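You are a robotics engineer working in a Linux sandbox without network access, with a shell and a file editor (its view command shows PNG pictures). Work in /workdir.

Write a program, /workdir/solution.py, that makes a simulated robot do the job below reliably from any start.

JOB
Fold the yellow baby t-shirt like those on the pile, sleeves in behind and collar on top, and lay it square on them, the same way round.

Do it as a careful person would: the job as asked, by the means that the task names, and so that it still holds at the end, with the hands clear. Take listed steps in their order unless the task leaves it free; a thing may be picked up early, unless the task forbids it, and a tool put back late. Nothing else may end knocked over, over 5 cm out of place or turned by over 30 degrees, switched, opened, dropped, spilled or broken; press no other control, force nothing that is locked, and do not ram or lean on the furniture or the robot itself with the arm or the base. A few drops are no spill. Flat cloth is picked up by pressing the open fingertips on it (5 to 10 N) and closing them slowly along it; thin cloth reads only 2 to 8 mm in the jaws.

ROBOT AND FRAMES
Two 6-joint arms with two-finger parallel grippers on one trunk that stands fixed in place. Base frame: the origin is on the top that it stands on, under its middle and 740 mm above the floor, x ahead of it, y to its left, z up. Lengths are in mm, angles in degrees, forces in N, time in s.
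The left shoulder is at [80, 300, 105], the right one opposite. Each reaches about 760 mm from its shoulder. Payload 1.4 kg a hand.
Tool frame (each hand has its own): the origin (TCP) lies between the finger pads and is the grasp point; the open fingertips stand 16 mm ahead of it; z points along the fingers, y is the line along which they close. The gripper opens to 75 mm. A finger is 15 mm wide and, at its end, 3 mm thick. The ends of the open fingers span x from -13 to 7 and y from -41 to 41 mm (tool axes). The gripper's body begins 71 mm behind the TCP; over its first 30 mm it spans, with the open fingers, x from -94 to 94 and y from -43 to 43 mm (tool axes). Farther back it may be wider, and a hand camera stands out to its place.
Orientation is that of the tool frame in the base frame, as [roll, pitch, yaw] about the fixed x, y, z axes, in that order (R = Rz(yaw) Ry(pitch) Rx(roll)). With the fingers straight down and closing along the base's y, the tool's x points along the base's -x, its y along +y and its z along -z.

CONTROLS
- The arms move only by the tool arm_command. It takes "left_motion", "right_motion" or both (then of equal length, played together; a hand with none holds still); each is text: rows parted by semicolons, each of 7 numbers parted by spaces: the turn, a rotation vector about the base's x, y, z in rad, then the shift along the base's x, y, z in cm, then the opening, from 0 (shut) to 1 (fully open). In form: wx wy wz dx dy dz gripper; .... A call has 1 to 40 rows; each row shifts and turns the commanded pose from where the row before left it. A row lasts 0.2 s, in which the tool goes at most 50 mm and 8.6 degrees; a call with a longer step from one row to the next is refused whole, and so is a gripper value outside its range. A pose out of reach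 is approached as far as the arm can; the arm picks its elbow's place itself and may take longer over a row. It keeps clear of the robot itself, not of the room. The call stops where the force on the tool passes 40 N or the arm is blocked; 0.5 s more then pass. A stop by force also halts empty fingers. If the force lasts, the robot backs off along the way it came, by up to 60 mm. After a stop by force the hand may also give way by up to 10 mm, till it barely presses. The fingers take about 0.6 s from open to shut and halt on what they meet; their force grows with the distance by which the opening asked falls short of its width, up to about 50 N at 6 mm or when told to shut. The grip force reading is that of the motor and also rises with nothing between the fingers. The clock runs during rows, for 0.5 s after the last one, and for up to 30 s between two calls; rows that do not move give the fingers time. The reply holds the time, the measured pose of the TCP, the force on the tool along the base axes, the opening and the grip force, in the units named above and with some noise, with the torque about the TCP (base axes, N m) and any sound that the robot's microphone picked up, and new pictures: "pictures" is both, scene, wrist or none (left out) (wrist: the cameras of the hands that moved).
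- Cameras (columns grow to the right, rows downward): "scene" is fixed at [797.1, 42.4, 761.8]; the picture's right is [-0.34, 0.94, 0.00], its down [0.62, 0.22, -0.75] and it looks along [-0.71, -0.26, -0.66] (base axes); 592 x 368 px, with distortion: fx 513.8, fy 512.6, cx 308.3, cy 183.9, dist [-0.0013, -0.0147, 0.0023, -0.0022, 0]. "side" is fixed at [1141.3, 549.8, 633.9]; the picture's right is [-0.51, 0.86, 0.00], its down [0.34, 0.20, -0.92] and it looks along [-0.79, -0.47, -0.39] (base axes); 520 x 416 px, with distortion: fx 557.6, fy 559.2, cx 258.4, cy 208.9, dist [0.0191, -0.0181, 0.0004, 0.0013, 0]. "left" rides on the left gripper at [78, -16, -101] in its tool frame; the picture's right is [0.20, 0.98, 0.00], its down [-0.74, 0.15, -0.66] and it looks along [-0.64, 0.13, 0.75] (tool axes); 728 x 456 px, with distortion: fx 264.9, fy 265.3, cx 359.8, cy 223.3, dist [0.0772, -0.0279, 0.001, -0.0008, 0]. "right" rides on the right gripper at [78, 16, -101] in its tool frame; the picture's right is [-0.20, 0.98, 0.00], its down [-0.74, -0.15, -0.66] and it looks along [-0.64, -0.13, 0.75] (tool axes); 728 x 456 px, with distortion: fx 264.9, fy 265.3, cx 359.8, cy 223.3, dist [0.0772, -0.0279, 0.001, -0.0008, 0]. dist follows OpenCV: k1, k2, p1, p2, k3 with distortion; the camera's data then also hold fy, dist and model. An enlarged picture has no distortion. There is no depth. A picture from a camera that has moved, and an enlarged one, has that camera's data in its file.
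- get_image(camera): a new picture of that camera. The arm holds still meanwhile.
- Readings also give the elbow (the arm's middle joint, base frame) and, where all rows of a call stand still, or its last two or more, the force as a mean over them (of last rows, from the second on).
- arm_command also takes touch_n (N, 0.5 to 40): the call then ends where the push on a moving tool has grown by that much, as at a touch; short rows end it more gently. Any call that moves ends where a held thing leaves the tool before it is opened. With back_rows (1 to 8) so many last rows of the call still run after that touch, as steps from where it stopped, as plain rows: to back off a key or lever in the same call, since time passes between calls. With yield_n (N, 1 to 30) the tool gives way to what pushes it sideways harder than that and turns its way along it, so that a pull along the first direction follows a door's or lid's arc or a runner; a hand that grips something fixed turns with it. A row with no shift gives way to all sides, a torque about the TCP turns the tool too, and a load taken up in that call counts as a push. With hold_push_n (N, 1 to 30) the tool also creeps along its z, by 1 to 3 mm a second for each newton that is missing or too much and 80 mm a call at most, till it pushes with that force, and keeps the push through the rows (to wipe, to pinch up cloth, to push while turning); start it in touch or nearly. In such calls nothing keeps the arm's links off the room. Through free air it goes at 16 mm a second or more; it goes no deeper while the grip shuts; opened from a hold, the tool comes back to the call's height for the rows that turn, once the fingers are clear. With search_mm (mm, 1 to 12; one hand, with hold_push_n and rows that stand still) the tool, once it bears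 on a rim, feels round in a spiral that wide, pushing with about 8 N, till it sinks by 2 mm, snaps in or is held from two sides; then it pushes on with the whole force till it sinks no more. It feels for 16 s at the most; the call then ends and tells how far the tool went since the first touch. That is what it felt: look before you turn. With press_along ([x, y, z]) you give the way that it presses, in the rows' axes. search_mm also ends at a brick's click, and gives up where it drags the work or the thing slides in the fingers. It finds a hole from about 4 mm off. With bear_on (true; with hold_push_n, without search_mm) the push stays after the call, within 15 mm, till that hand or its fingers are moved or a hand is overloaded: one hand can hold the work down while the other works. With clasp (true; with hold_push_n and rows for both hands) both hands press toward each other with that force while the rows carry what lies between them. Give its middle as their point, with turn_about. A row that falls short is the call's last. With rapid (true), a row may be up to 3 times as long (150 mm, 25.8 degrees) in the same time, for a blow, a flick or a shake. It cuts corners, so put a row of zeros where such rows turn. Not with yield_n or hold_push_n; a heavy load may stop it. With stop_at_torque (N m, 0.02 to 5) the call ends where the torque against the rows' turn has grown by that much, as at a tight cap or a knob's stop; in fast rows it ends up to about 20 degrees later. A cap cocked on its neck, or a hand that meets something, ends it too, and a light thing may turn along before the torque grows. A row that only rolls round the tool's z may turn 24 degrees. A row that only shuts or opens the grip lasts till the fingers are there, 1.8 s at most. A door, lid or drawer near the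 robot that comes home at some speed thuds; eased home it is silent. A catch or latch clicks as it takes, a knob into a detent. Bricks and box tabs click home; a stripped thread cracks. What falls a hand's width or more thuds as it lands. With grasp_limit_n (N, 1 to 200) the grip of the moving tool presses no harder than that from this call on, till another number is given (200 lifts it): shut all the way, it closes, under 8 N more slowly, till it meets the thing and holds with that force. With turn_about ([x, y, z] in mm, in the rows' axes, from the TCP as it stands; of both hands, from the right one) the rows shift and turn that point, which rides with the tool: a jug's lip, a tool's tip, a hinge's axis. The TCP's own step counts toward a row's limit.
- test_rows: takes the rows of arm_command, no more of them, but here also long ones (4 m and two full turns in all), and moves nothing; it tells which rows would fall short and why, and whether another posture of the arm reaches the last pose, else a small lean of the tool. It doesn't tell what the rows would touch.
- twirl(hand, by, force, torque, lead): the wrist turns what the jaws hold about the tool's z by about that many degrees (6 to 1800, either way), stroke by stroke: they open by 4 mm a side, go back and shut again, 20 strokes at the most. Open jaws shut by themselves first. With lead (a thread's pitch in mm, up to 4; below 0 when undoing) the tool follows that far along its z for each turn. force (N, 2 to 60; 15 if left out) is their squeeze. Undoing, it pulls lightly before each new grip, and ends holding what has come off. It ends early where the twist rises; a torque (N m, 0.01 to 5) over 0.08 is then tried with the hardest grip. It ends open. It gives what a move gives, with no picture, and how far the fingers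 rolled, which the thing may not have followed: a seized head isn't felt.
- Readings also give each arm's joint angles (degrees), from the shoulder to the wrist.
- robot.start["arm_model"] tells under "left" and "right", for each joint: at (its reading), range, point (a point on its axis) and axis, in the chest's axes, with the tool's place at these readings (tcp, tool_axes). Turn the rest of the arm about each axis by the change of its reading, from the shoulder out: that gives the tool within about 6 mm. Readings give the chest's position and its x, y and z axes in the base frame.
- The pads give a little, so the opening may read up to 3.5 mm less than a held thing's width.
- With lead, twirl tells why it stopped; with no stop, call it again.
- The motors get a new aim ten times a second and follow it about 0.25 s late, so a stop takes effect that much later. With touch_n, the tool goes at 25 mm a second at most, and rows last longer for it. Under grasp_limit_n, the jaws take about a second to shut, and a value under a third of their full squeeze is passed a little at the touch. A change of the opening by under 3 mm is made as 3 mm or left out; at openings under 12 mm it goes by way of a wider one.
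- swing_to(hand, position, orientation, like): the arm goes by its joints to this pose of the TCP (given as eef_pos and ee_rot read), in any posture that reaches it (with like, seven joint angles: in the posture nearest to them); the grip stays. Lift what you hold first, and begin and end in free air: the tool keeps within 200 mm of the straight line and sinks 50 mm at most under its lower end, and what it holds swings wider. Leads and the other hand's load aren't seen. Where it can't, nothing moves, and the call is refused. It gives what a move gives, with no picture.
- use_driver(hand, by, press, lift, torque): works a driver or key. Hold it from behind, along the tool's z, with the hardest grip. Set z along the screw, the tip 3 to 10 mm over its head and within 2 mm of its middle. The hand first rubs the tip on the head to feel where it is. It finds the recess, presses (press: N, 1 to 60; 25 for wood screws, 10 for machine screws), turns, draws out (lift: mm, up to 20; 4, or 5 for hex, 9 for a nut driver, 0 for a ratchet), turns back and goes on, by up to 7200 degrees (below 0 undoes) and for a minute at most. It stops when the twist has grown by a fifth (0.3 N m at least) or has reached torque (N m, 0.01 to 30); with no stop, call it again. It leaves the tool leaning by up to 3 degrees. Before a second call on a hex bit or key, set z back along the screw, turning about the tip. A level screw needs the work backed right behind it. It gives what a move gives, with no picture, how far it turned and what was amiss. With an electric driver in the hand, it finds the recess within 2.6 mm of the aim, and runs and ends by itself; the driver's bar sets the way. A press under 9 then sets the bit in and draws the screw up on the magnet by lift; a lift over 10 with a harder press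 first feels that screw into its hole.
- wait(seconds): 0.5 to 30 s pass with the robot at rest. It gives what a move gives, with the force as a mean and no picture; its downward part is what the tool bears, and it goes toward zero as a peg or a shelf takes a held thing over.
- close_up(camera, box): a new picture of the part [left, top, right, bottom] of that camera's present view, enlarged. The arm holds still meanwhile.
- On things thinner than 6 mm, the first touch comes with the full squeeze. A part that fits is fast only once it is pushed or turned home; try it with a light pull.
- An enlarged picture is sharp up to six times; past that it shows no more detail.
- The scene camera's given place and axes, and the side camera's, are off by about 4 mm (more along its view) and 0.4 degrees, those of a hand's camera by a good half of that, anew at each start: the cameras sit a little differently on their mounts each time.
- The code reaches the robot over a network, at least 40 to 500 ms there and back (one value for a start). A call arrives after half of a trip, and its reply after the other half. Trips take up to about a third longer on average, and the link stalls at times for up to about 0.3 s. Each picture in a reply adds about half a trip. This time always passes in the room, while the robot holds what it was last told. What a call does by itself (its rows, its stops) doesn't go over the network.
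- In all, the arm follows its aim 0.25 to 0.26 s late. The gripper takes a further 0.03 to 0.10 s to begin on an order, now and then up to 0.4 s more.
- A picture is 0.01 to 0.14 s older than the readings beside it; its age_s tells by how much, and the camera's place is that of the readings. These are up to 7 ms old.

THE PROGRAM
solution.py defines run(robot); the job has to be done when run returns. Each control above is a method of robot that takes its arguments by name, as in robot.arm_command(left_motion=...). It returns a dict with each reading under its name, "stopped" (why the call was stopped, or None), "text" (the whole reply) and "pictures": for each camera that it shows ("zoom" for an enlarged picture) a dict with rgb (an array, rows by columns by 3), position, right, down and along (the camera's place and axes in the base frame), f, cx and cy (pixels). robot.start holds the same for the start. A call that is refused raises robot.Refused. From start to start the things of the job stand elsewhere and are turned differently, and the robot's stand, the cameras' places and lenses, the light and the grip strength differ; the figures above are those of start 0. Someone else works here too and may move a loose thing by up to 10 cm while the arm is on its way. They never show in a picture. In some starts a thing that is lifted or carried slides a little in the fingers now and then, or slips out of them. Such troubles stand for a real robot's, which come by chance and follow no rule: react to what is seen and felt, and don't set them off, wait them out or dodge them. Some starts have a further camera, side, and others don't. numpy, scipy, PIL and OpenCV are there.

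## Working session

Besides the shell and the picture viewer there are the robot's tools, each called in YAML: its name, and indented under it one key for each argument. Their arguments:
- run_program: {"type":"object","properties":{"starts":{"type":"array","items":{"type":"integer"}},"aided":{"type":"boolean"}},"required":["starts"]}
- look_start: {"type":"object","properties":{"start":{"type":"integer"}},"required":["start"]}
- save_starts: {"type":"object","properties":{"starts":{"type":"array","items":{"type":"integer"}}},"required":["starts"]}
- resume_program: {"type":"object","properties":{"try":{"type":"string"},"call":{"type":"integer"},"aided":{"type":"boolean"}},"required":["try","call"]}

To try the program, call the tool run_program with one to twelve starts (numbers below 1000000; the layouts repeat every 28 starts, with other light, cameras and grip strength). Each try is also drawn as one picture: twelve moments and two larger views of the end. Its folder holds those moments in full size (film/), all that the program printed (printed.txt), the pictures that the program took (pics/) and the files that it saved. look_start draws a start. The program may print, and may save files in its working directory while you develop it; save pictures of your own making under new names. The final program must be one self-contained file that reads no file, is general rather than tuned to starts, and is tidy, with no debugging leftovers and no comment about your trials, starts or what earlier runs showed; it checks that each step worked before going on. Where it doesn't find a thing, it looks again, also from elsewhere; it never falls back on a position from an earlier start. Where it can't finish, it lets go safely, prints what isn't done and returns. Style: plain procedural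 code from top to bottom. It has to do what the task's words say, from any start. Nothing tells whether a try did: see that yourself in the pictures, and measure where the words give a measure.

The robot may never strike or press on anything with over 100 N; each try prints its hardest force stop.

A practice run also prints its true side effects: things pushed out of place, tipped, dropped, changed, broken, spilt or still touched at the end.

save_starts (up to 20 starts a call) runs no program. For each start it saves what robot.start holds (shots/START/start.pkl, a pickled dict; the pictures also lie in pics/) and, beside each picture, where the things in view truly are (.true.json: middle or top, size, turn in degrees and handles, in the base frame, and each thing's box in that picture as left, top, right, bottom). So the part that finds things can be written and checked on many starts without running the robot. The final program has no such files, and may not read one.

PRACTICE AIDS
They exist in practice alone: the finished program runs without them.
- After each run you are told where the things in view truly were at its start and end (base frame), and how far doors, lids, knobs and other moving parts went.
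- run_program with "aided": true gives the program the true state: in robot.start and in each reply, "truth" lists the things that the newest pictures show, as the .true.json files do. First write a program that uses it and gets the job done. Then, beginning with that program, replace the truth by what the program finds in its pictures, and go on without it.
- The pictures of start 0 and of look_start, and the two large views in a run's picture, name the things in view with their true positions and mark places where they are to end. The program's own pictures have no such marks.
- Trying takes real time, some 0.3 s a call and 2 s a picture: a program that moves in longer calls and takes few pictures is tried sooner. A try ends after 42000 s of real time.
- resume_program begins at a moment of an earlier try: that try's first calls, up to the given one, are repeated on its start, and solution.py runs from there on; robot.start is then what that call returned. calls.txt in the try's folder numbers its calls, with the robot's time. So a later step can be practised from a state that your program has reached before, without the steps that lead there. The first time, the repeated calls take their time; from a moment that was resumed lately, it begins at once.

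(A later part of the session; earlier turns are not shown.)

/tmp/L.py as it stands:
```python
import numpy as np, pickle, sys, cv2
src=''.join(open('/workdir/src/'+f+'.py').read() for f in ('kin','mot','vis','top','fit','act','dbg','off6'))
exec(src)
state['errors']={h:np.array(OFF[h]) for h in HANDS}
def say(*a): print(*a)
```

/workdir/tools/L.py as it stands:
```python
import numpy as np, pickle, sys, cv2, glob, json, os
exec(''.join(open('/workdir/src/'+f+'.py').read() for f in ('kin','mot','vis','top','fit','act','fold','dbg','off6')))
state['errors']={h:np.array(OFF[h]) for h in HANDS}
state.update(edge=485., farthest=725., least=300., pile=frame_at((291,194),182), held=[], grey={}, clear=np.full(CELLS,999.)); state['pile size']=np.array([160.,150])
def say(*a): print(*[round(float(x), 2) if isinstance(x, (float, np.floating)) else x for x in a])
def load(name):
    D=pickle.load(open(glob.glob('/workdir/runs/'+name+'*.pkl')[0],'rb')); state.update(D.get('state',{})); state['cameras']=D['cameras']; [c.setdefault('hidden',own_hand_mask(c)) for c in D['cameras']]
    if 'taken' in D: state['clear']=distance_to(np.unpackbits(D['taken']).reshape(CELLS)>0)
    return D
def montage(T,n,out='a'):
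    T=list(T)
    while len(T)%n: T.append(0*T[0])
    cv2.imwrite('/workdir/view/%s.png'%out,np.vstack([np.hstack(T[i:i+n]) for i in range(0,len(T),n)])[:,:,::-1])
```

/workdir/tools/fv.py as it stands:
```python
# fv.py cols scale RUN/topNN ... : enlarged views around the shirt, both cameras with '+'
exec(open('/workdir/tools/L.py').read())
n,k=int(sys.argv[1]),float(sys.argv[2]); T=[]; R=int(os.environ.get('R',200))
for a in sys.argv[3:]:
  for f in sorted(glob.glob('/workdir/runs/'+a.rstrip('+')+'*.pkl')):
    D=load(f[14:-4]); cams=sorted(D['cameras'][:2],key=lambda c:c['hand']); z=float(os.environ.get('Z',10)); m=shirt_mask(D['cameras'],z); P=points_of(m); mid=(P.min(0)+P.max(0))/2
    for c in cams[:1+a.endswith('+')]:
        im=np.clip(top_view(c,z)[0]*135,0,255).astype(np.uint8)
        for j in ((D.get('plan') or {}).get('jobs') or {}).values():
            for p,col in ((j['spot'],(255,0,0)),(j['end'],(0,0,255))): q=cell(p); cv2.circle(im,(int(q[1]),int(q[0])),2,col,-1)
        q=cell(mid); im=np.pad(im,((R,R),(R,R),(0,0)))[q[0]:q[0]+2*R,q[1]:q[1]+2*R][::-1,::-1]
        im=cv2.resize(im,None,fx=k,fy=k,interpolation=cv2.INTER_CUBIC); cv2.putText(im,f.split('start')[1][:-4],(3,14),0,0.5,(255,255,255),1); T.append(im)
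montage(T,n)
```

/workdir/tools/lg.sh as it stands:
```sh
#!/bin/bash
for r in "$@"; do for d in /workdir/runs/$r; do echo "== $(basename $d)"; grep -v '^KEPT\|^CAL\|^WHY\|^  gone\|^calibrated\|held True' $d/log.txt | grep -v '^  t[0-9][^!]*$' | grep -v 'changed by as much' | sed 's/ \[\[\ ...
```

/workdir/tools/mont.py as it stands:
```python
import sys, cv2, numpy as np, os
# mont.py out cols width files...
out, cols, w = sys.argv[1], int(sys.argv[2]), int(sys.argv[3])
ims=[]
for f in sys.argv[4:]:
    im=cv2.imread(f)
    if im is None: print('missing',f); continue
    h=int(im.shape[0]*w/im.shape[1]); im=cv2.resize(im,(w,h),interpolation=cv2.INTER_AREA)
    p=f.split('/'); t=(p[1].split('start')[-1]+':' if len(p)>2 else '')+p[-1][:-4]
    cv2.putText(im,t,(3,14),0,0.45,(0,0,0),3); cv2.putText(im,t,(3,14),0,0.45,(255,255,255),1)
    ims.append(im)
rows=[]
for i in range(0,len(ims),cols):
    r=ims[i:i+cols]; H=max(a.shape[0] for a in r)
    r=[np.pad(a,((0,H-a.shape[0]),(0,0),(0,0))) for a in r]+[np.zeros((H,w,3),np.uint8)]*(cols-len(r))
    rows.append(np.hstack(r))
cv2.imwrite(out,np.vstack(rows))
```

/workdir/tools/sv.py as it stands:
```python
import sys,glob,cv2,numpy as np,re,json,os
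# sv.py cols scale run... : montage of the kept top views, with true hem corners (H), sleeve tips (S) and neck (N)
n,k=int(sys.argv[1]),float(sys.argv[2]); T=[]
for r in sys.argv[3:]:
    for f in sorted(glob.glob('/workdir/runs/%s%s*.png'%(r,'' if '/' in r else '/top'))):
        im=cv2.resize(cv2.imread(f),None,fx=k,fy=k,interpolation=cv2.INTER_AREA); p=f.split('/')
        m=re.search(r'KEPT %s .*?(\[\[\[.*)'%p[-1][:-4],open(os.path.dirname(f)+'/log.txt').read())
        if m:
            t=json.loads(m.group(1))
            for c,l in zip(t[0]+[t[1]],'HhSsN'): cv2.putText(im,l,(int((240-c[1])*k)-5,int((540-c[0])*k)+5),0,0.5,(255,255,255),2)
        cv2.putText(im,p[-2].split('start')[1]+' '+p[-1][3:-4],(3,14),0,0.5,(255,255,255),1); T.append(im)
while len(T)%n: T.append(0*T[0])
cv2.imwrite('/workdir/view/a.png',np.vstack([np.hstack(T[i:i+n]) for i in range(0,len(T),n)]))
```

```bash
cd /workdir; python3 /tmp/s1.py 053 | cut -c1-260; W=170 tools/lg.sh 053_start1 053_start21 | tail -90
```

```text
 0/13 +1 hem(153,-79) shift  +2 -0° | l spot 100 pre +23 shut +5 z-3 w3.1 end 67-5 lean 9 yaw +13 tilt 19 | r spot 154 pre +18 shut +8 z-3 w1.8 end 50-10 lean -20 yaw +5 tilt 30  => [83. 88. 91. 90. 89. 97. 95.]
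 0/15 -1 hem(152,-78) shift +12 -2° | r spot 102 pre +12 shut +8 z-2 w3.5 end 65-2 lean 30 yaw -29 tilt 30 | l spot 126 pre +10 shut +8 z6 w4.9 end 78-5 lean -42 yaw -27 tilt 31  => [75. 78. 77. 80. 81. 92. 97.]
 1/05 +1 hem(155,-56) shift  +2 +0° | l spot 102 pre +21 shut +4 z-3 w3.6 end 68-5 lean 10 yaw +11 tilt 24 | r spot 138 pre +19 shut +7 z1 w2.8 end 70-10 lean -24 yaw +7 tilt 30  => [74. 79. 81. 83. 81. 79. 83.]
 1/06 -1 hem(153,-54) shift  +3 +2° | r spot 101 pre +19 shut +6 z-4 w3.6 end 67+0 lean 4 yaw -29 tilt 30 | l spot 138 pre +18 shut +13 z2 w4.0 end 67-6 lean -42 yaw -20 tilt 31  => [69. 74. 76. 75. 78. 79. 77.]
11/06 +1 hem(135,-42) shift  +4 -1° | r spot 101 pre +24 shut +10 z-3 w2.2 end 66-9 lean 2 yaw +2 tilt 33 | l spot 123 pre +19 shut +2 z-4 w4.3 end 81-2 lean -5 yaw -18 tilt 23  => [ 79.  81.  83.  83.  90. 101.  95.]
11/14 +1 hem(130,-49) shift  +1 +0° | l spot 97 pre +20 shut +3 z-3 w3.8 end 71-6 lean 3 yaw +13 tilt 22 | r spot 148 pre +24 shut +11 z0 w4.0 end 57-5 lean -29 yaw +8 tilt 31  => [116. 117. 102.  92.  82.  88. 104.]
11/22 +1 hem(131,-39) shift  +3 -0° | r spot 97 pre +20 shut +10 z-3 w2.8 end 72-10 lean 2 yaw +0 tilt 35 | l spot 128 pre +22 shut +6 z-5 w3.8 end 78-4 lean -11 yaw -12 tilt 20  => [82. 86. 87. 87. 87. 91. 88.]
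11/23 -1 hem(128,-36) shift  +1 +2° | r spot 98 pre +25 shut +9 z-3 w2.2 end 70-2 lean 3 yaw -15 tilt 27 | l spot 124 pre +19 shut +11 z2 w3.6 end 80-10 lean -36 yaw -17 tilt 31  => [118. 109. 101.  90.  83.  98. 107.]
12/05 +1 hem(140,-87) shift  -6 +3° | r spot 100 pre +21 shut +10 z-3 w3.6 end 67-14 lean -4 yaw -12 tilt 30 | l spot 120 pre +21 shut +5 z-7 w2.9 end 84-9 lean 1 yaw -1 tilt 22  => [79. 75. 75. 72. 70. 89. 96.]
12/06 -1 hem(136,-93) shift +12 -3° | l spot 101 pre +11 shut +5 z3 w3.6 end 67-6 lean -37 yaw +28 tilt 33 | r spot 161 pre +22 shut +5 z-2 w4.3 end 44-2 lean -17 yaw +0 tilt 22  => [77. 56. 62. 71. 78. 89. 98.]
12/15 +1 hem(113,-88) shift  +7 -3° | l spot 103 pre +22 shut +1 z-3 w3.2 end 65-5 lean -1 yaw +0 tilt 14 | r spot 171 pre +22 shut +9 z-3 w2.9 end 37-7 lean 13 yaw -7 tilt 31  => [71. 78. 81. 85. 90. 95. 97.]
14/12 +1 hem(132,-58) shift  +2 -0° | r spot 101 pre +21 shut +6 z-3 w3.5 end 67-7 lean -2 yaw -7 tilt 34 | l spot 133 pre +21 shut +4 z1 w2.3 end 71-1 lean -1 yaw -2 tilt 15  => [75. 74. 75. 75. 75. 92. 75.]
14/15 -1 hem(134,-72) shift +25 -5° | l spot 102 pre +11 shut +5 z6 w4.1 end 67-7 lean -30 yaw +28 tilt 31 | r spot 153 pre +20 shut +6 z-5 w3.8 end 52+0 lean -15 yaw +1 tilt 22  => [60. 49. 51. 61. 73. 86. 94.]
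14/21 +1 hem(125,-44) shift  -1 +0° | r spot 98 pre +20 shut +5 z-3 w2.3 end 69-8 lean -2 yaw -7 tilt 35 | l spot 131 pre +22 shut +5 z2 w3.5 end 74+0 lean -8 yaw -7 tilt 16  => [80. 84. 85. 85. 80. 98. 75.]
14/22 -1 hem(122,-45) shift +11 -2° | r spot 99 pre +19 shut +4 z-2 w2.3 end 69-3 lean 0 yaw -16 tilt 26 | l spot 120 pre +15 shut +8 z9 w4.1 end 84-7 lean -38 yaw -15 tilt 30  => [ 80.  81.  87.  92.  95. 106. 116.]
18/11 +1 hem(171,-73) shift  +0 +0° | l spot 89 pre +22 shut +4 z-5 w3.1 end 78-3 lean 10 yaw +8 tilt 24 | r spot 124 pre +18 shut +7 z0 w3.7 end 81-9 lean -21 yaw +6 tilt 30  => [106. 113. 114. 103.  90.  95. 109.]
18/21 +1 hem(163,-79) shift  +3 -1° | r spot 100 pre +18 shut +6 z-1 w2.0 end 68-12 lean 6 yaw -9 tilt 30 | l spot 126 pre +20 shut +6 z-8 w4.1 end 75-3 lean -7 yaw +1 tilt 21  => [ 80.  80.  83.  92. 104. 124. 125.]
19/18 +1 hem(136,-60) shift  +0 +0° | l spot 89 pre +21 shut +3 z-3 w3.8 end 78-4 lean 4 yaw +8 tilt 23 | r spot 132 pre +22 shut +7 z0 w4.6 end 69-4 lean -23 yaw +0 tilt 32  => [82. 87. 87. 87. 86. 84. 82.]
19/19 -1 hem(135,-60) shift +13 -2° | r spot 92 pre +17 shut +5 z-2 w3.4 end 77-2 lean 14 yaw -25 tilt 30 | l spot 138 pre +17 shut +11 z4 w4.6 end 68-11 lean -40 yaw -21 tilt 31  => [75. 75. 77. 77. 70. 96. 85.]
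 2/05 +1 hem(143,-53) shift  +7 -0° | l spot 104 pre +21 shut +4 z-2 w2.3 end 64-4 lean 7 yaw +15 tilt 20 | r spot 177 pre +17 shut +10 z-2 w2.3 end 25-4 lean -28 yaw +22 tilt 31  => [66. 67. 68. 71. 71. 72. 69.]
 2/06 -1 hem(143,-46) shift  +6 -0° | r spot 104 pre +19 shut +3 z-4 w3.5 end 65-3 lean 0 yaw -22 tilt 29 | l spot 143 pre +16 shut +9 z4 w4.5 end 62-9 lean -42 yaw -21 tilt 31  => [77. 77. 78. 78. 75. 84. 94.]
 2/17 +1 hem(141,-40) shift  +4 -0° | l spot 98 pre +20 shut +1 z-3 w3.2 end 71-4 lean 6 yaw +8 tilt 23 | r spot 154 pre +16 shut +6 z-3 w3.6 end 50-5 lean -27 yaw +9 tilt 30  => [73. 79. 79. 80. 76. 86. 90.]
 2/18 -1 hem(142,-36) shift  +3 -1° | r spot 96 pre +19 shut +4 z-3 w2.9 end 71-3 lean 5 yaw -14 tilt 30 | l spot 134 pre +18 shut +11 z4 w3.0 end 70-10 lean -39 yaw -19 tilt 30  => [113. 114. 115.  98.  91. 111. 102.]
 2/19 -1 hem(140,-39) shift  +8 -2° | l spot 92 pre +14 shut +4 z-2 w3.8 end 77-12 lean 0 yaw +12 tilt 30 | r spot 92 pre +21 shut +8 z-9 w2.2 end 113-5 lean -1 yaw -10 tilt 29  => [ 75.  77.  93. 105. 130. 134. 122.]
21/12 +1 hem(173,-47) shift  -9 +2° | l spot 96 pre +22 shut +1 z-4 w2.2 end 72-4 lean 11 yaw +6 tilt 28 | r spot 136 pre +22 shut +10 z1 w4.1 end 69-8 lean -25 yaw +16 tilt 30  => [82. 86. 88. 86. 81. 83. 83.]
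21/13 -1 hem(169,-56) shift  +4 +2° | r spot 101 pre +20 shut +5 z-4 w3.0 end 66-1 lean 6 yaw -24 tilt 30 | l spot 138 pre +20 shut +14 z3 w3.0 end 66-11 lean -42 yaw -23 tilt 30  => [88. 89. 90. 92. 92. 91. 96.]
 3/24 +1 hem(194,-49) shift  +1 +0° | l spot 101 pre +20 shut +1 z-4 w3.4 end 67-2 lean 8 yaw +7 tilt 29 | r spot 133 pre +20 shut +10 z-2 w4.6 end 72-10 lean -28 yaw +15 tilt 30  => [72. 73. 74. 71. 69. 75. 75.]
 3/25 -1 hem(194,-48) shift +18 -4° | l spot 100 pre +17 shut +6 z-2 w3.1 end 68-8 lean -1 yaw +0 tilt 30 | r spot 133 pre +22 shut +4 z-3 w3.6 end 72-3 lean -30 yaw +4 tilt 23  => [ 69.  69.  70.  76.  83.  96. 100.]
 4/05 +1 hem(130,-47) shift  +2 +0° | l spot 104 pre +20 shut +4 z-3 w3.0 end 64-3 lean 4 yaw +16 tilt 22 | r spot 152 pre +16 shut +5 z0 w4.0 end 55-4 lean -26 yaw +1 tilt 31  => [60. 65. 73. 77. 80. 81. 82.]
 4/06 -1 hem(125,-45) shift  +7 +1° | r spot 105 pre +19 shut +3 z-3 w2.8 end 62+1 lean 3 yaw -27 tilt 22 | l spot 137 pre +10 shut +5 z3 w4.8 end 68-6 lean -37 yaw -18 tilt 30  => [101.  95.  88.  82.  75.  77.  76.]
 4/13 +1 hem(116,-50) shift  +1 -1° | r spot 103 pre +21 shut +8 z-2 w2.2 end 64-11 lean -5 yaw -1 tilt 33 | l spot 133 pre +18 shut +2 z-3 w3.5 end 72-6 lean -9 yaw -14 tilt 24  => [77. 81. 82. 81. 83. 84. 78.]
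 4/14 -1 hem(111,-49) shift +23 -5° | l spot 104 pre +10 shut +2 z-1 w3.2 end 64-12 lean 2 yaw +6 tilt 30 | r spot 162 pre +18 shut +3 z-4 w2.5 end 43-4 lean -17 yaw +20 tilt 29  => [63. 61. 70. 85. 90. 98. 99.]
 4/18 +1 hem(111,-46) shift  -1 +0° | r spot 95 pre +21 shut +9 z-1 w2.8 end 73-8 lean -6 yaw +2 tilt 36 | l spot 161 pre +21 shut +5 z-5 w3.2 end 46-2 lean -6 yaw -3 tilt 8  => [85. 90. 92. 92. 89. 90. 82.]
 4/19 -1 hem(109,-47) shift  +6 -1° | r spot 102 pre +13 shut +3 z-3 w2.5 end 66-1 lean 6 yaw -29 tilt 26 | l spot 126 pre +14 shut +9 z4 w3.5 end 79-7 lean -38 yaw -13 tilt 31  => [ 76.  80.  81.  89.  91. 105. 117.]
 7/05 +1 hem(113,-77) shift  -1 -0° | r spot 100 pre +21 shut +8 z0 w2.6 end 68-9 lean -9 yaw -6 tilt 33 | l spot 135 pre +22 shut +13 z-2 w4.6 end 67-6 lean 1 yaw -4 tilt 14  => [73. 77. 79. 80. 78. 26. 39.]
 7/17 -1 hem(129,-88) shift +16 -4° | l spot 95 pre +13 shut +11 z5 w3.0 end 74-4 lean -36 yaw +29 tilt 30 | r spot 134 pre +18 shut +2 z-3 w4.0 end 73-3 lean -4 yaw -27 tilt 31  => [ 77.  71.  71.  68.  78.  94. 103.]
== 053_start1
EDGE [np.float64(494.0), np.float64(509.0)]
  pile [279. 184.] -173.29 [161. 150.]
SPREAD [(([ 309., -104.]), 106)] 0 True
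  pile [278. 183.] -173.61 [161. 150.]
SPREAD [(([ 253., -323.]), 91), (([293.,  26.]), 55)] 351 True
  span 399
  pile [278. 183.] -173.38 [162. 151.]
  flat? [ 382. -158.] -179 widths [233. 243. 248. 321.] short [ 95. 120. 114. 114.  94.] sleeves [171. 221.]
HEM [ 382. -157.] 179  turn
  pile [278. 182.] -173.53 [161. 150.]
  flat? [300.  21.] -90 widths [246. 250. 252. 254.] short [-13.  -9.  -9.  -3.  -1.] sleeves [154. 169.]
HEM [298.  21.] -89  direct
  pile [278. 184.] -173.69 [161. 150.]
  flat? [155. -56.] 2 widths [247. 248. 249. 251.] short [-14.  -0.  -9.  -0.  -3.] sleeves [162. 166.]
SIDE 1.0 2
  pile [279. 182.] -173.89 [162. 151.]
  edges [153. -54.] 2.3 [74. 79. 81. 83. 81. 79. 83.] [123. 124. 123. 124. 123. 157. 165.]
SIDE -1.0 2
  pile [278. 183.] -173.4 [161. 150.]
  edges [156. -57.] 0.3 [75. 80. 81. 82. 82. 80. 83.] [69. 74. 76. 75. 78. 79. 77.]
HALF
  pile [279. 183.] -173.6 [161. 150.]
PACKET [299. -61.] 3.27 [175. 164.] 177.84 0.92
  pile now [274. 191.] -175.32 [24175, 2052, 7848]
RESULT [-102.   72.  -81.   82.] turn 0.35 [175. 163.] 0.93 collar [194.   7.] 0.87
END 8 1750
== 053_start21
EDGE [np.float64(504.0), np.float64(505.0)]
  pile [311. 210.] -179.61 [162. 151.]
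SPREAD [(([334., -97.]), 96)] 0 True
  pile [310. 208.] -179.73 [162. 151.]
SPREAD [(([ 257., -308.]), 110)] 0 True
  pile [310. 208.] -179.55 [162. 151.]
SPREAD [(([ 248., -371.]), 89), (([304.,  18.]), 77)] 393 True
  span 406
  pile [309. 210.] -179.63 [162. 151.]
SPREAD [(([ 423., -246.]), 96), (([170.,  73.]), 94)] 407 True
  span 406
  pile [310. 210.] 179.71 [162. 151.]
  flat? [ 394. -136.] 177 widths [243. 245. 246. 248.] short [ 79. 100.  91. 101.  81.] sleeves [199. 208.]
HEM [ 394. -139.] 179  turn
  pile [309. 207.] -179.77 [162. 151.]
HEM [310.  26.] -89 up direct
  pile [310. 208.] 179.84 [162. 151.]
SPREAD [(([448., 121.]), 96), (([ 192., -173.]), 85)] 389 True
MOVED
  pile [310. 208.] -178.99 [162. 150.]
SPREAD [(([ 461., -194.]), 104), (([202.,  62.]), 134)] 364 True
  span 394
  pile [310. 208.] -179.7 [162. 151.]
SPREAD [(([400., -39.]), 97), (([ 187., -326.]), 94)] 358 True
  span 373
  t317.6 real1811 n15 l [179  73  22] lag[0 0 0] F[ 0  1 -2] w56.2/0 | r [ 181 -297   28] lag[0 0 0] F[ 0 -2  1] w56.2/0  !! right hand out of reach, approached as far as
  pile [309. 208.] -179.66 [162. 150.]
  flat? [ 401. -109.] 179 widths [247. 245. 242. 242.] short [76. 96. 83. 94. 71.] sleeves [164. 190.]
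HEM [ 401. -106.] 178  turn
  pile [309. 208.] -179.65 [162. 152.]
HEM [303.  21.] -89 up direct
  pile [310. 208.] -179.25 [162. 150.]
  flat? [173. -47.] 1 widths [244. 228. 238. 242.] short [-0. -0. -0. -0. -1.] sleeves [159. 166.]
SIDE 1.0 2
  pile [310. 207.] -179.67 [162. 151.]
  edges [169. -56.] 3.5 [82. 86. 88. 86. 81. 83. 83.] [124. 107. 117. 124. 130. 153. 166.]
SIDE -1.0 2
  pile [309. 208.] 179.58 [162. 151.]
  edges [178. -60.] 1.3 [83. 86. 88. 85. 79. 78. 80.] [88. 89. 90. 92. 92. 91. 96.]
HALF
  pile [311. 209.] -179.46 [162. 151.]
PACKET [321. -68.] 4.91 [179. 183.] 179.15 0.91
  pile now [309. 219.] 178.58 [25946, 53, 5316]
RESULT [-77.  92. -95.  86.] turn 1.53 [170. 181.] 0.92 collar [179.  13.] 0.91
END 15 2816
```

```bash
cd /workdir; ls runs/053_start1 runs/053_start1/film; python3 tools/sv.py 3 0.7 053_start1; df -h /workdir | tail -1; nproc; free -g
```

```text
runs/053_start1:
calls.txt
film
film.png
log.txt
pics
printed.txt
solution.py
top01_spread.pkl
top01_spread.png
top02_spread.pkl
top02_spread.png
top03_lay_by_hem.pkl
top03_lay_by_hem.png
top04_lay_by_hem.pkl
top04_lay_by_hem.png
top05_fold.pkl
top05_fold.png
top06_fold.pkl
top06_fold.png
top07_fold.pkl
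top07_fold.png
top08_stack.pkl
top08_stack.png
top09_end.pkl
top09_end.png

runs/053_start1/film:
00_0s.png
01_20s.png
02_41s.png
03_65s.png
04_83s.png
05_103s.png
06_129s.png
07_165s.png
08_198s.png
09_237s.png
10_283s.png
11_302s.png
/dev/vda        252G  7.0G   75G   9% /
2
               total        used        free      shared  buff/cache   available
Mem:               3           0           3           0           0           3
Swap:              0           0           0
```

View /workdir/view/a.png

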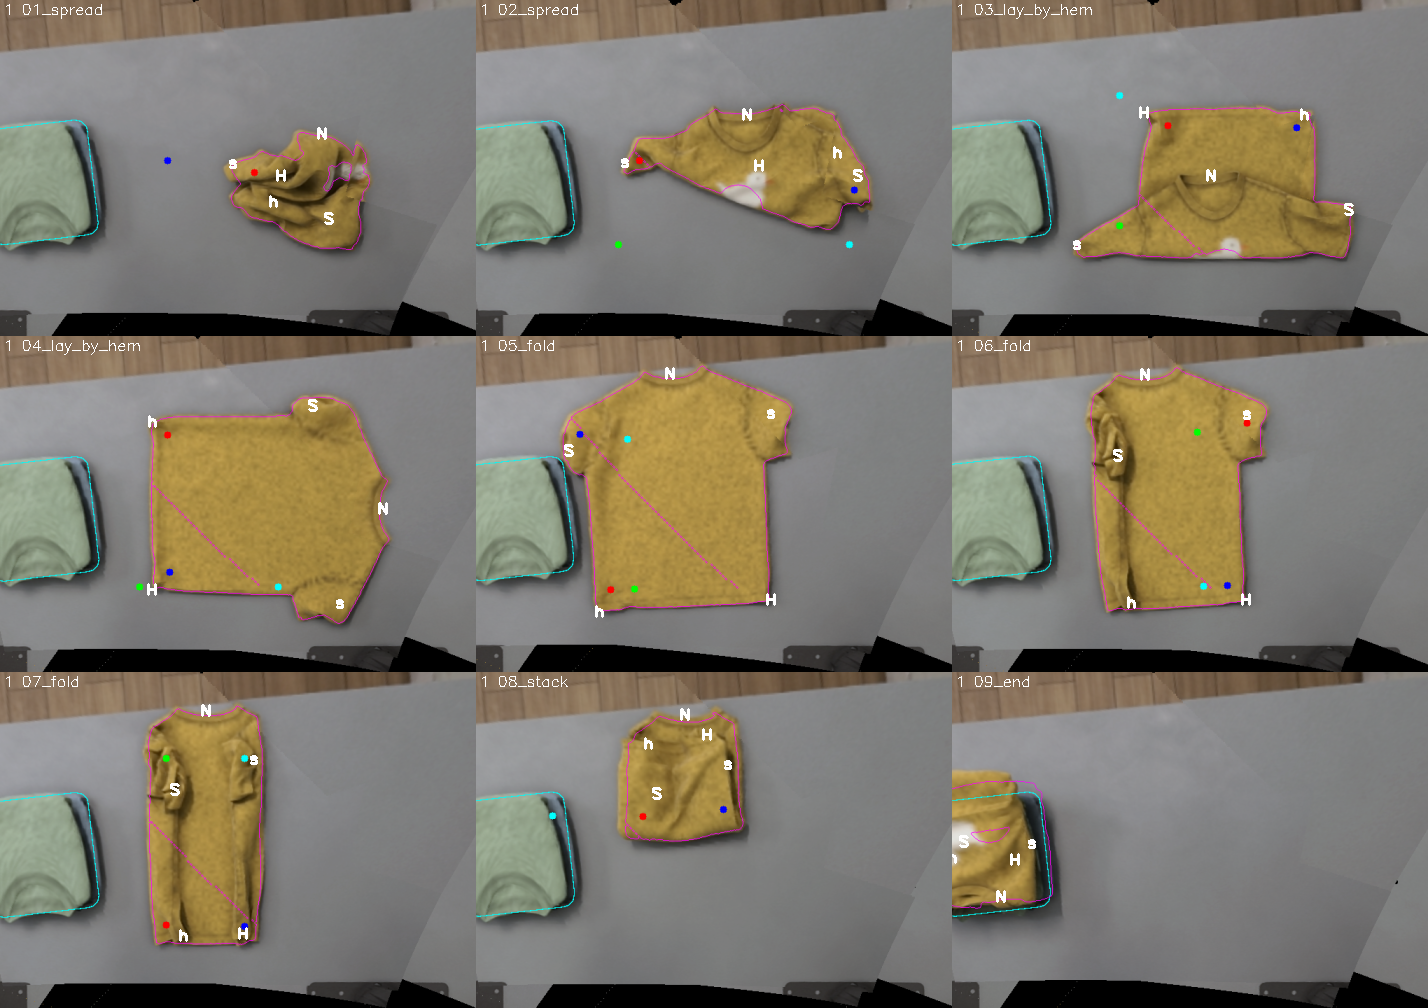

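View /workdir/runs/053_start1/film.png

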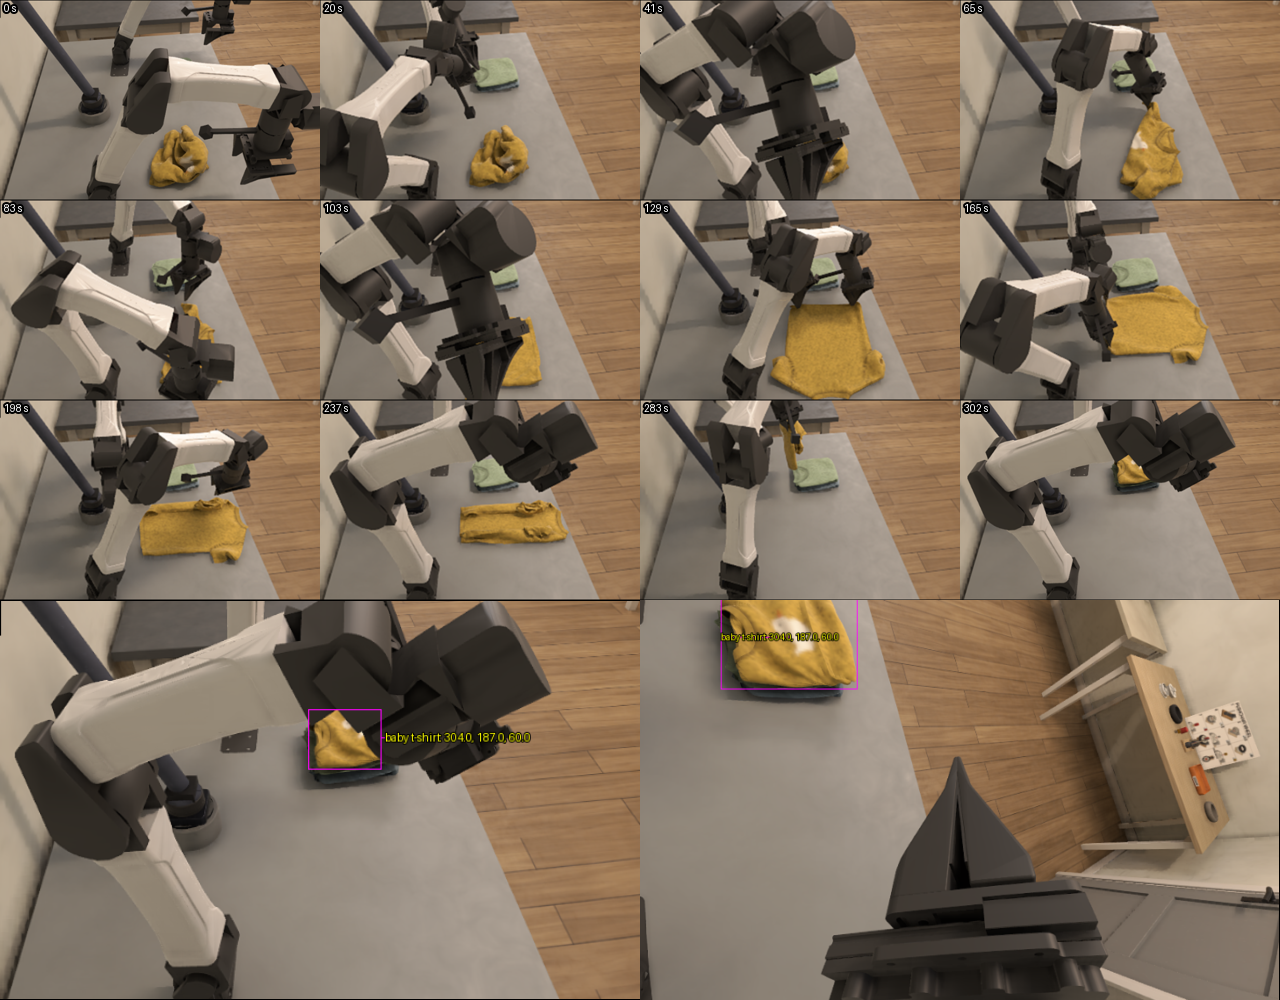

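```bash
cd /workdir; cat runs/053_start1/printed.txt | head -30; python3 - <<'E'
exec(open('/workdir/tools/L.py').read())
for r in ('053_start1/top09','053_start21/top16','053_start1/top08','053_start1/top07','053_start1/top05'):
    D=load(r); print(r, D['state'].get('truth'))
E
ls runs/053_start1/pics | tail -8; ls runs/053_start21/pics | tail -4
```

```text
The t-shirt lies folded on the pile.
053_start1/top09 {'name': 'baby t-shirt', 'centre': [304.0, 187.0, 60.0], 'corners': [[354.0, 275.0, 73.0], [206.0, 248.0, 58.0], [217.0, 97.0, 47.0], [381.0, 118.0, 66.0]], 'top_z': 92.0, 'own_corners': [[272.0, 150.0, 42.0], [275.0, 239.0, 42.0], [298.0, 224.0, 60.0], [297.0, 125.0, 44.0]], 'lies_open': 0.29, 'neck': [219.0, 171.0, 45.0]}
053_start21/top16 {'name': 'baby t-shirt', 'centre': [321.0, 215.0, 58.0], 'corners': [[381.0, 300.0, 78.0], [219.0, 284.0, 46.0], [235.0, 129.0, 47.0], [384.0, 126.0, 77.0]], 'top_z': 99.0, 'own_corners': [[318.0, 148.0, 49.0], [304.0, 292.0, 12.0], [287.0, 260.0, 41.0], [290.0, 189.0, 41.0]], 'lies_open': 0.32, 'neck': [228.0, 212.0, 42.0]}
053_start1/top08 {'name': 'baby t-shirt', 'centre': [380.0, -55.0, 15.0], 'corners': [[300.0, 22.0, 20.0], [313.0, -139.0, 17.0], [475.0, -128.0, 6.0], [461.0, 16.0, 10.0]], 'top_z': 44.0, 'own_corners': [[450.0, -90.0, 7.0], [438.0, -7.0, 22.0], [366.0, -18.0, 13.0], [409.0, -121.0, 23.0]], 'lies_open': 0.31, 'neck': [479.0, -58.0, 2.0]}
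053_start1/top07 {'name': 'baby t-shirt', 'centre': [329.0, -54.0, 10.0], 'corners': [[150.0, 15.0, 3.0], [155.0, -128.0, 4.0], [482.0, -124.0, 7.0], [468.0, 21.0, 10.0]], 'top_z': 40.0, 'own_corners': [[166.0, -107.0, 26.0], [163.0, -22.0, 20.0], [372.0, -9.0, 19.0], [417.0, -123.0, 17.0]], 'lies_open': 0.56, 'neck': [485.0, -54.0, 2.0]}
053_start1/top05 {'name': 'baby t-shirt', 'centre': [329.0, -46.0, 5.0], 'corners': [[144.0, 62.0, 2.0], [164.0, -180.0, 12.0], [440.0, -203.0, 19.0], [426.0, 106.0, 7.0]], 'top_z': 33.0, 'own_corners': [[164.0, -180.0, 12.0], [147.0, 64.0, 10.0], [377.0, 108.0, 1.0], [431.0, -182.0, 1.0]], 'lies_open': 0.92, 'neck': [486.0, -37.0, 2.0]}
113_left.json
113_left.png
113_right.json
113_right.png
115_side.json
115_side.png
116_zoom.json
116_zoom.png
184_side.json
184_side.png
185_zoom.json
185_zoom.png
```

```bash
cd /workdir; python3 tools/mont.py view/b.png 2 700 runs/053_start1/pics/116_zoom.png runs/053_start21/pics/185_zoom.png; R=130 Z=60 python3 tools/fv.py 4 1.4 053_start1/top09+ 053_start21/top16+; python3 tools/cat2.py 2>&1 | tail -1; cat tools/cat2.py
```

```text
import cv2,numpy as np
a,b=cv2.imread('/workdir/view/a.png'),cv2.imread('/workdir/view/b.png'); w=max(a.shape[1],b.shape[1])
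cv2.imwrite('/workdir/view/a.png',np.vstack([np.pad(i,((0,0),(0,w-i.shape[1]),(0,0))) for i in (a,b)]))
```

View /workdir/view/a.png

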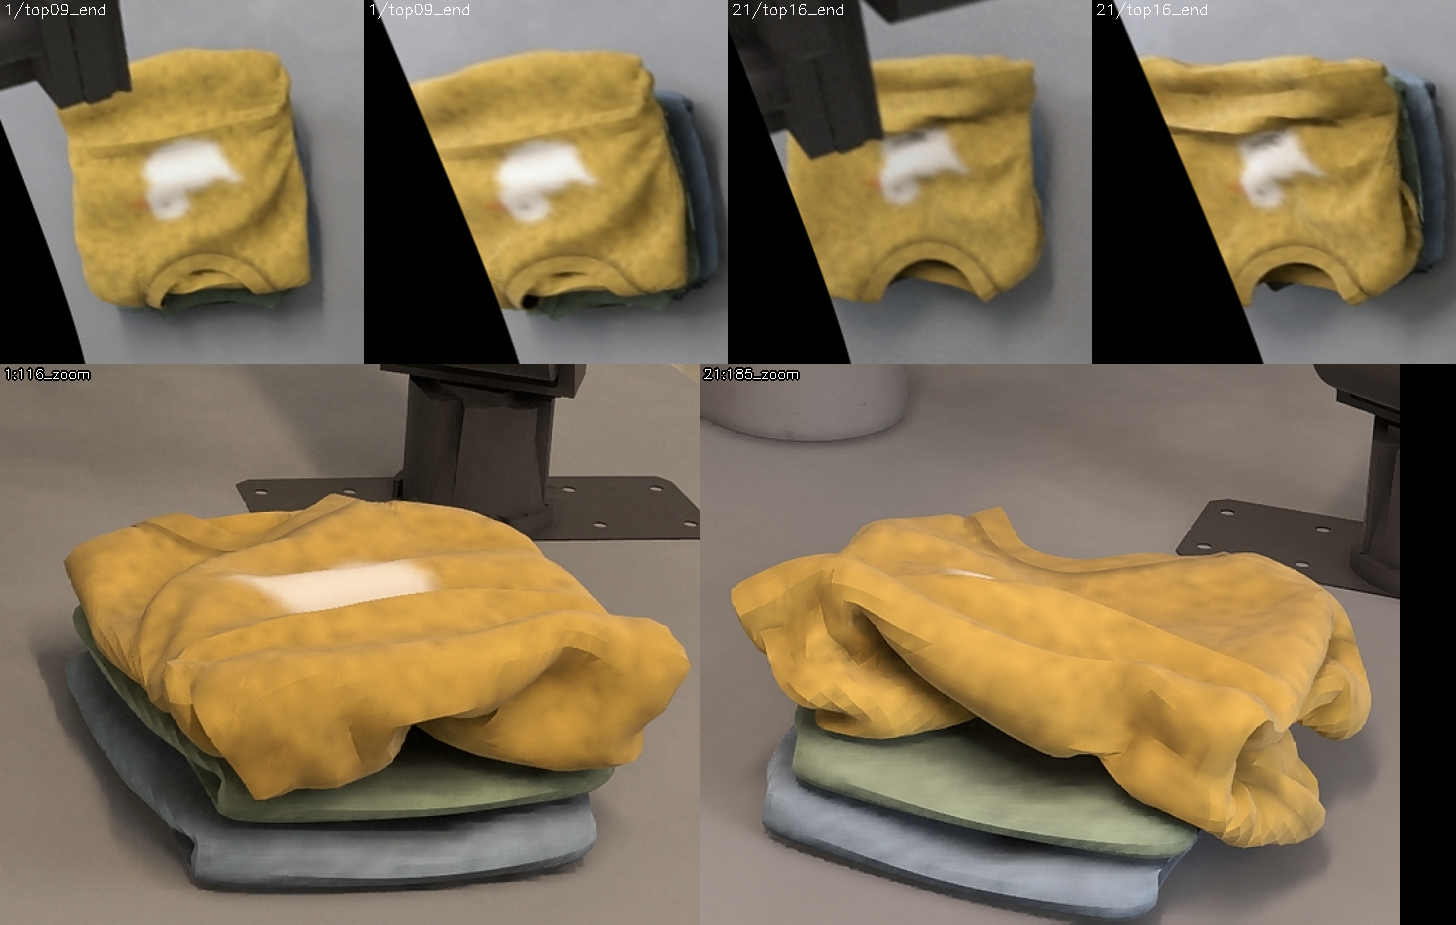

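```bash
cd /workdir; for r in 034 042 044 046 051; do ls runs/${r}_*/ | tr '\n' ' '; ls runs/${r}_*/pics | grep zoom.png | tr '\n' ' '; echo; done; sed -n '/^def run/,$p' runs/034_*/solution.py; sed -n '/^def run/,$p' runs/046_*/solution.py; cat tools/piles.json | tr -d ' \n' | cut -c1-1500
```

```text
calls.txt film film.png log.txt pics printed.txt replies.txt solution.py top01_z.pkl top01_z.png top02_end.pkl top02_end.png 
calls.txt film film.png log.txt pics printed.txt replies.txt solution.py top01_tuck.pkl top01_tuck.png top02_tuck.pkl top02_tuck.png top03_z.pkl top03_z.png top04_end.pkl top04_end.png 
calls.txt film film.png log.txt pics printed.txt replies.txt solution.py top01_u.pkl top01_u.png top02_end.pkl top02_end.png 146_zoom.png 148_zoom.png 150_zoom.png 
calls.txt film film.png log.txt pics printed.txt replies.txt solution.py top01_u.pkl top01_u.png top02_end.pkl top02_end.png 110_zoom.png 112_zoom.png 114_zoom.png 
calls.txt film film.png log.txt pics printed.txt solution.py top01_fold.pkl top01_fold.png top02_fold.pkl top02_fold.png top03_fold.pkl top03_fold.png top04_stack.pkl top04_stack.png top05_hover.pkl top06_end.pkl top06_end.png 105_zoom.png 112_zoom.png 
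def run(robot):
    begin(robot); note(robot.start); state['errors'] = {h: np.array(OFF[h]) for h in HANDS}; state['f'] = frame_at((150.3, -50), -2.2)
    state['true pile'] = dict(centre=[275, 166, 30], yaw=95)
    try: steps()
    except Failed as e: print(e)
    except SystemExit: return
    cams = survey(); keep('end', cams, shirt_mask(cams)); truth('side')
    print('real', int(time.time() - T0))

def zlay():
    cams = first(); mask = shirt_mask(cams); f = state['f']; jobs = {}; q = into(f, points_of(mask)); top = q[:, 0].max(); state['peek'] = True
    t = state['true pile']; P = frame_at(t['centre'][:2], t['yaw'] - 90); T = wrap(t['yaw'] - 90 - heading(f[1][0]))
    mid = (edge(mask, f, top - 40, 1) + edge(mask, f, top - 40, -1)) / 2
    for h in HANDS:
        v = SIDE[h] * 56; u = top - 30
        A = lambda a, z: stop(out_of(f, (u - a, mid + v)), z); B = lambda a, z, t=0: stop(out_of(P, (a, v)), z, T, P[1][0] * t)
        way = [A(55, 50), A(130, 150), A(220, 270), B(-65, 335), B(-65, 330), B(-55, 295), B(20, 245), B(90, 175), B(60, 135), B(10, 105, 15), B(-22, 85, 30), B(-33, 64, 40)]
        jobs[h] = task(out_of(f, (top - 58, edge(mask, f, top - 58, SIDE[h]) - SIDE[h] * 24)), -SIDE[h] * f[1][1], way, 50.0, 40.0, thick=30.0)
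    return do('z', [jobs], cams, mask)
def steps(): zlay() or zlay()
def run(robot):
    begin(robot); note(robot.start); state['errors'] = {h: np.array(OFF[h]) for h in HANDS}; state['f'] = frame_at((150.3, -50), -2.2)
    state['true pile'] = dict(centre=[275, 166, 30], yaw=95)
    try: steps()
    except Failed as e: print(e)
    except SystemExit: return
    cams = survey(); keep('end', cams, shirt_mask(cams)); truth('side')
    print('real', int(time.time() - T0))
def fr(x, y, hd): return frame_at(out_of(frame_at((x, y), hd), -MIDDLE), hd)
def hem_spots(mask):
    c = np.array(state['truth']['own_corners'])[:2, :2]; a = heading(c[1] - c[0]) + 90
    f = frame_at(c.mean(0), a if toward(a) @ (points_of(mask).mean(0) - c.mean(0)) > 0 else a + 180); spots = []
    for side in (1, -1):
        v = edge(mask, f, 22, side) - 22 * side; spots.append(out_of(f, (ends(mask, f, v)[0] + 22, v)))
    return np.array(spots), f
def true_pile():
    if 'robot' in state: truth('side')
    t = state['true pile']; say('pile', t['centre'], t['yaw']); return frame_at(t['centre'][:2], t['yaw'] + 90)

def turning(mask, frame, pile, a0=95.0):
    turn = wrap(heading(pile[1][0]) + 180 - heading(frame[1][0]))
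    u = reach_of(mask, frame, 0, 0.0)[0]; lo, hi = reach_of(mask, frame, 1, u + 35); v = (lo + hi) / 2; half = (hi - lo) / 2 - 22
    say('packet', reach_of(mask, frame, 0, 0.0), lo, hi); ways = []
    for side in (1.0, -1.0):
        way = [(out_of(frame, (u + 35, v)), 100.0, 0.0, 0.0), (out_of(frame, (u + 90, v)), 200.0, 0.0, 0.0)]
        way += [(out_of(pile, (a, 0.0)), z, 1.0, back) for a, z, back in ((a0, 235, 0), (a0 - 30, 190, 0), (0, 135, 10), (-45, 92, 25), (-72, 66, 35))]
        ways.append([stop(xy + side * half * toward(heading(frame[1][1]) + share * turn), z, share * turn, back * pile[1][0]) for xy, z, share, back in way])
    spots = out_of(frame, [(reach_of(mask, frame, 0, w)[0] + 32, w) for w in (v + half, v - half)])
    return [tasks(spots, [frame[1][0]] * 2, ways, 56.0, 8.0, thick=30.0)]
def z(cams):
    mask = shirt_mask(cams, 15); state['peek'] = (7, 4, 2)
    return do('u', turning(mask, frame_at(points_of(mask).mean(0), -1), true_pile()), cams, mask)
def steps():
    z(first()) or z(survey())
[[0,265,149,90],[1,275,183,97],[2,259,213,91],[3,320,184,92],[4,232,225,95],[5,239,199,91],[6,275,166,95],[7,125,-557,-89],[8,270,173,87],[9,288,192,90],[10,223,217,90],[11,244,263,98],[12,224,141,90],[13,300,166,94],[14,186,-504,-82],[15,287,167,95],[16,300,190,89],[17,270,141,95],[18,275,144,87],[19,139,-537,-86],[20,302,163,85],[21,306,208,90],[22,279,180,96],[23],[24,276,258,96],[25,237,199,90],[26,328,161,92],[27,252,256,95]]
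```

```bash
cd /workdir; python3 tools/mont.py view/b.png 4 370 runs/044_*/pics/1{46,48,50}_zoom.png runs/051_*/pics/112_zoom.png runs/046_*/pics/11{0,2,4}_zoom.png runs/034_*/film/11*.png; R=130 Z=60 python3 tools/fv.py 4 1.4 034_start6/top02 044_start6/top02 046_start6/top02 051_start9/top06; python3 tools/cat2.py; ls runs/046_*/pics runs/034_*/film runs/034_*/pics | tr '\n' ' '
```

```text
runs/034_start6/film: 00_173s.png 01_173s.png 02_187s.png 03_187s.png 04_187s.png 05_187s.png 06_198s.png 07_198s.png 08_198s.png 09_198s.png 10_207s.png 11_207s.png  runs/034_start6/pics: 090_left.json 090_left.png 090_right.json 090_right.png 091_left.json 091_left.png 091_right.json 091_right.png 098_side.json 098_side.png 100_side.json 100_side.png 102_side.json 102_side.png 104_left.json 104_left.png 104_right.json 104_right.png 105_side.json 105_side.png  runs/046_start6/pics: 101_left.json 101_left.png 101_right.json 101_right.png 102_side.json 102_side.png 103_left.json 103_left.png 103_right.json 103_right.png 109_side.json 109_side.png 110_zoom.json 110_zoom.png 112_zoom.json 112_zoom.png 114_zoom.json 114_zoom.png 117_left.json 117_left.png 117_right.json 117_right.png 118_side.json 118_side.png 
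```

View /workdir/view/a.png

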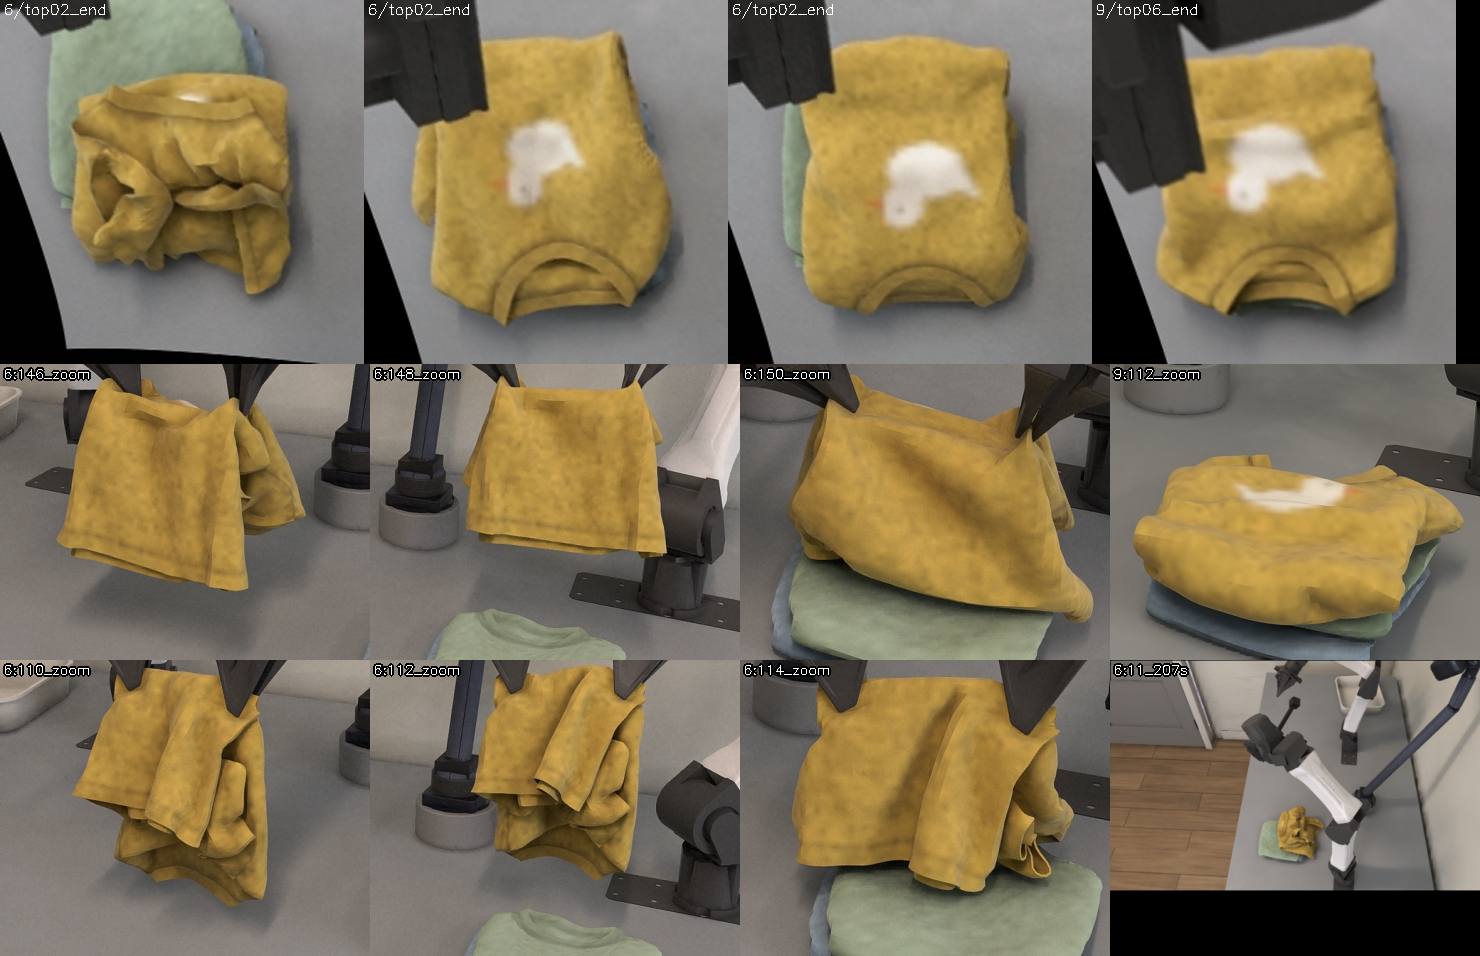

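```bash
cd /workdir; cut -c1-110 runs/053_start1/calls.txt | sed -n '60,120p'; grep KEPT runs/053_start1/log.txt | cut -c1-80
```

```text
60 226.6 s arm_command
61 228.6 s arm_command
62 232.0 s arm_command
63 237.3 s arm_command
64 244.3 s arm_command
65 246.3 s arm_command
66 247.7 s arm_command
67 250.5 s arm_command
68 254.0 s arm_command
69 256.2 s arm_command
70 260.6 s arm_command
71 265.9 s arm_command
72 271.8 s arm_command
73 273.7 s arm_command
74 275.1 s arm_command
75 278.1 s arm_command
76 282.5 s arm_command
77 283.0 s get_image
78 283.9 s get_image
79 284.6 s get_image
80 287.7 s arm_command
81 289.7 s arm_command
82 294.5 s arm_command
83 299.7 s arm_command
84 301.3 s get_image
85 302.0 s close_up
KEPT top01_spread t 46.5 area 21882 cost 17 [[[289, -161, 1], [252, -150, 1], [2
KEPT top02_spread t 76.2 area 35838 cost 40 [[[303, -164, 2], [322, -277, 1], [2
KEPT top03_lay_by_hem t 107.9 area 59206 cost 49 [[[380, -34, 10], [376, -263, 8
KEPT top04_lay_by_hem t 140.0 area 85364 cost 40 [[[178, 23, 5], [418, 22, 10], 
KEPT top05_fold t 176.8 area 85972 cost 17 [[[164, -180, 12], [147, 64, 10], [37
KEPT top06_fold t 209.1 area 69616 cost 19 [[[164, -179, 11], [159, -17, 25], [3
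KEPT top07_fold t 237.3 area 51122 cost 41 [[[166, -107, 26], [163, -22, 20], [3
KEPT top08_stack t 265.9 area 26295 cost 59 [[[450, -90, 7], [438, -7, 22], [366
KEPT top09_end t 299.7 area 26536 cost None [[[272, 150, 42], [275, 239, 42], [2
```

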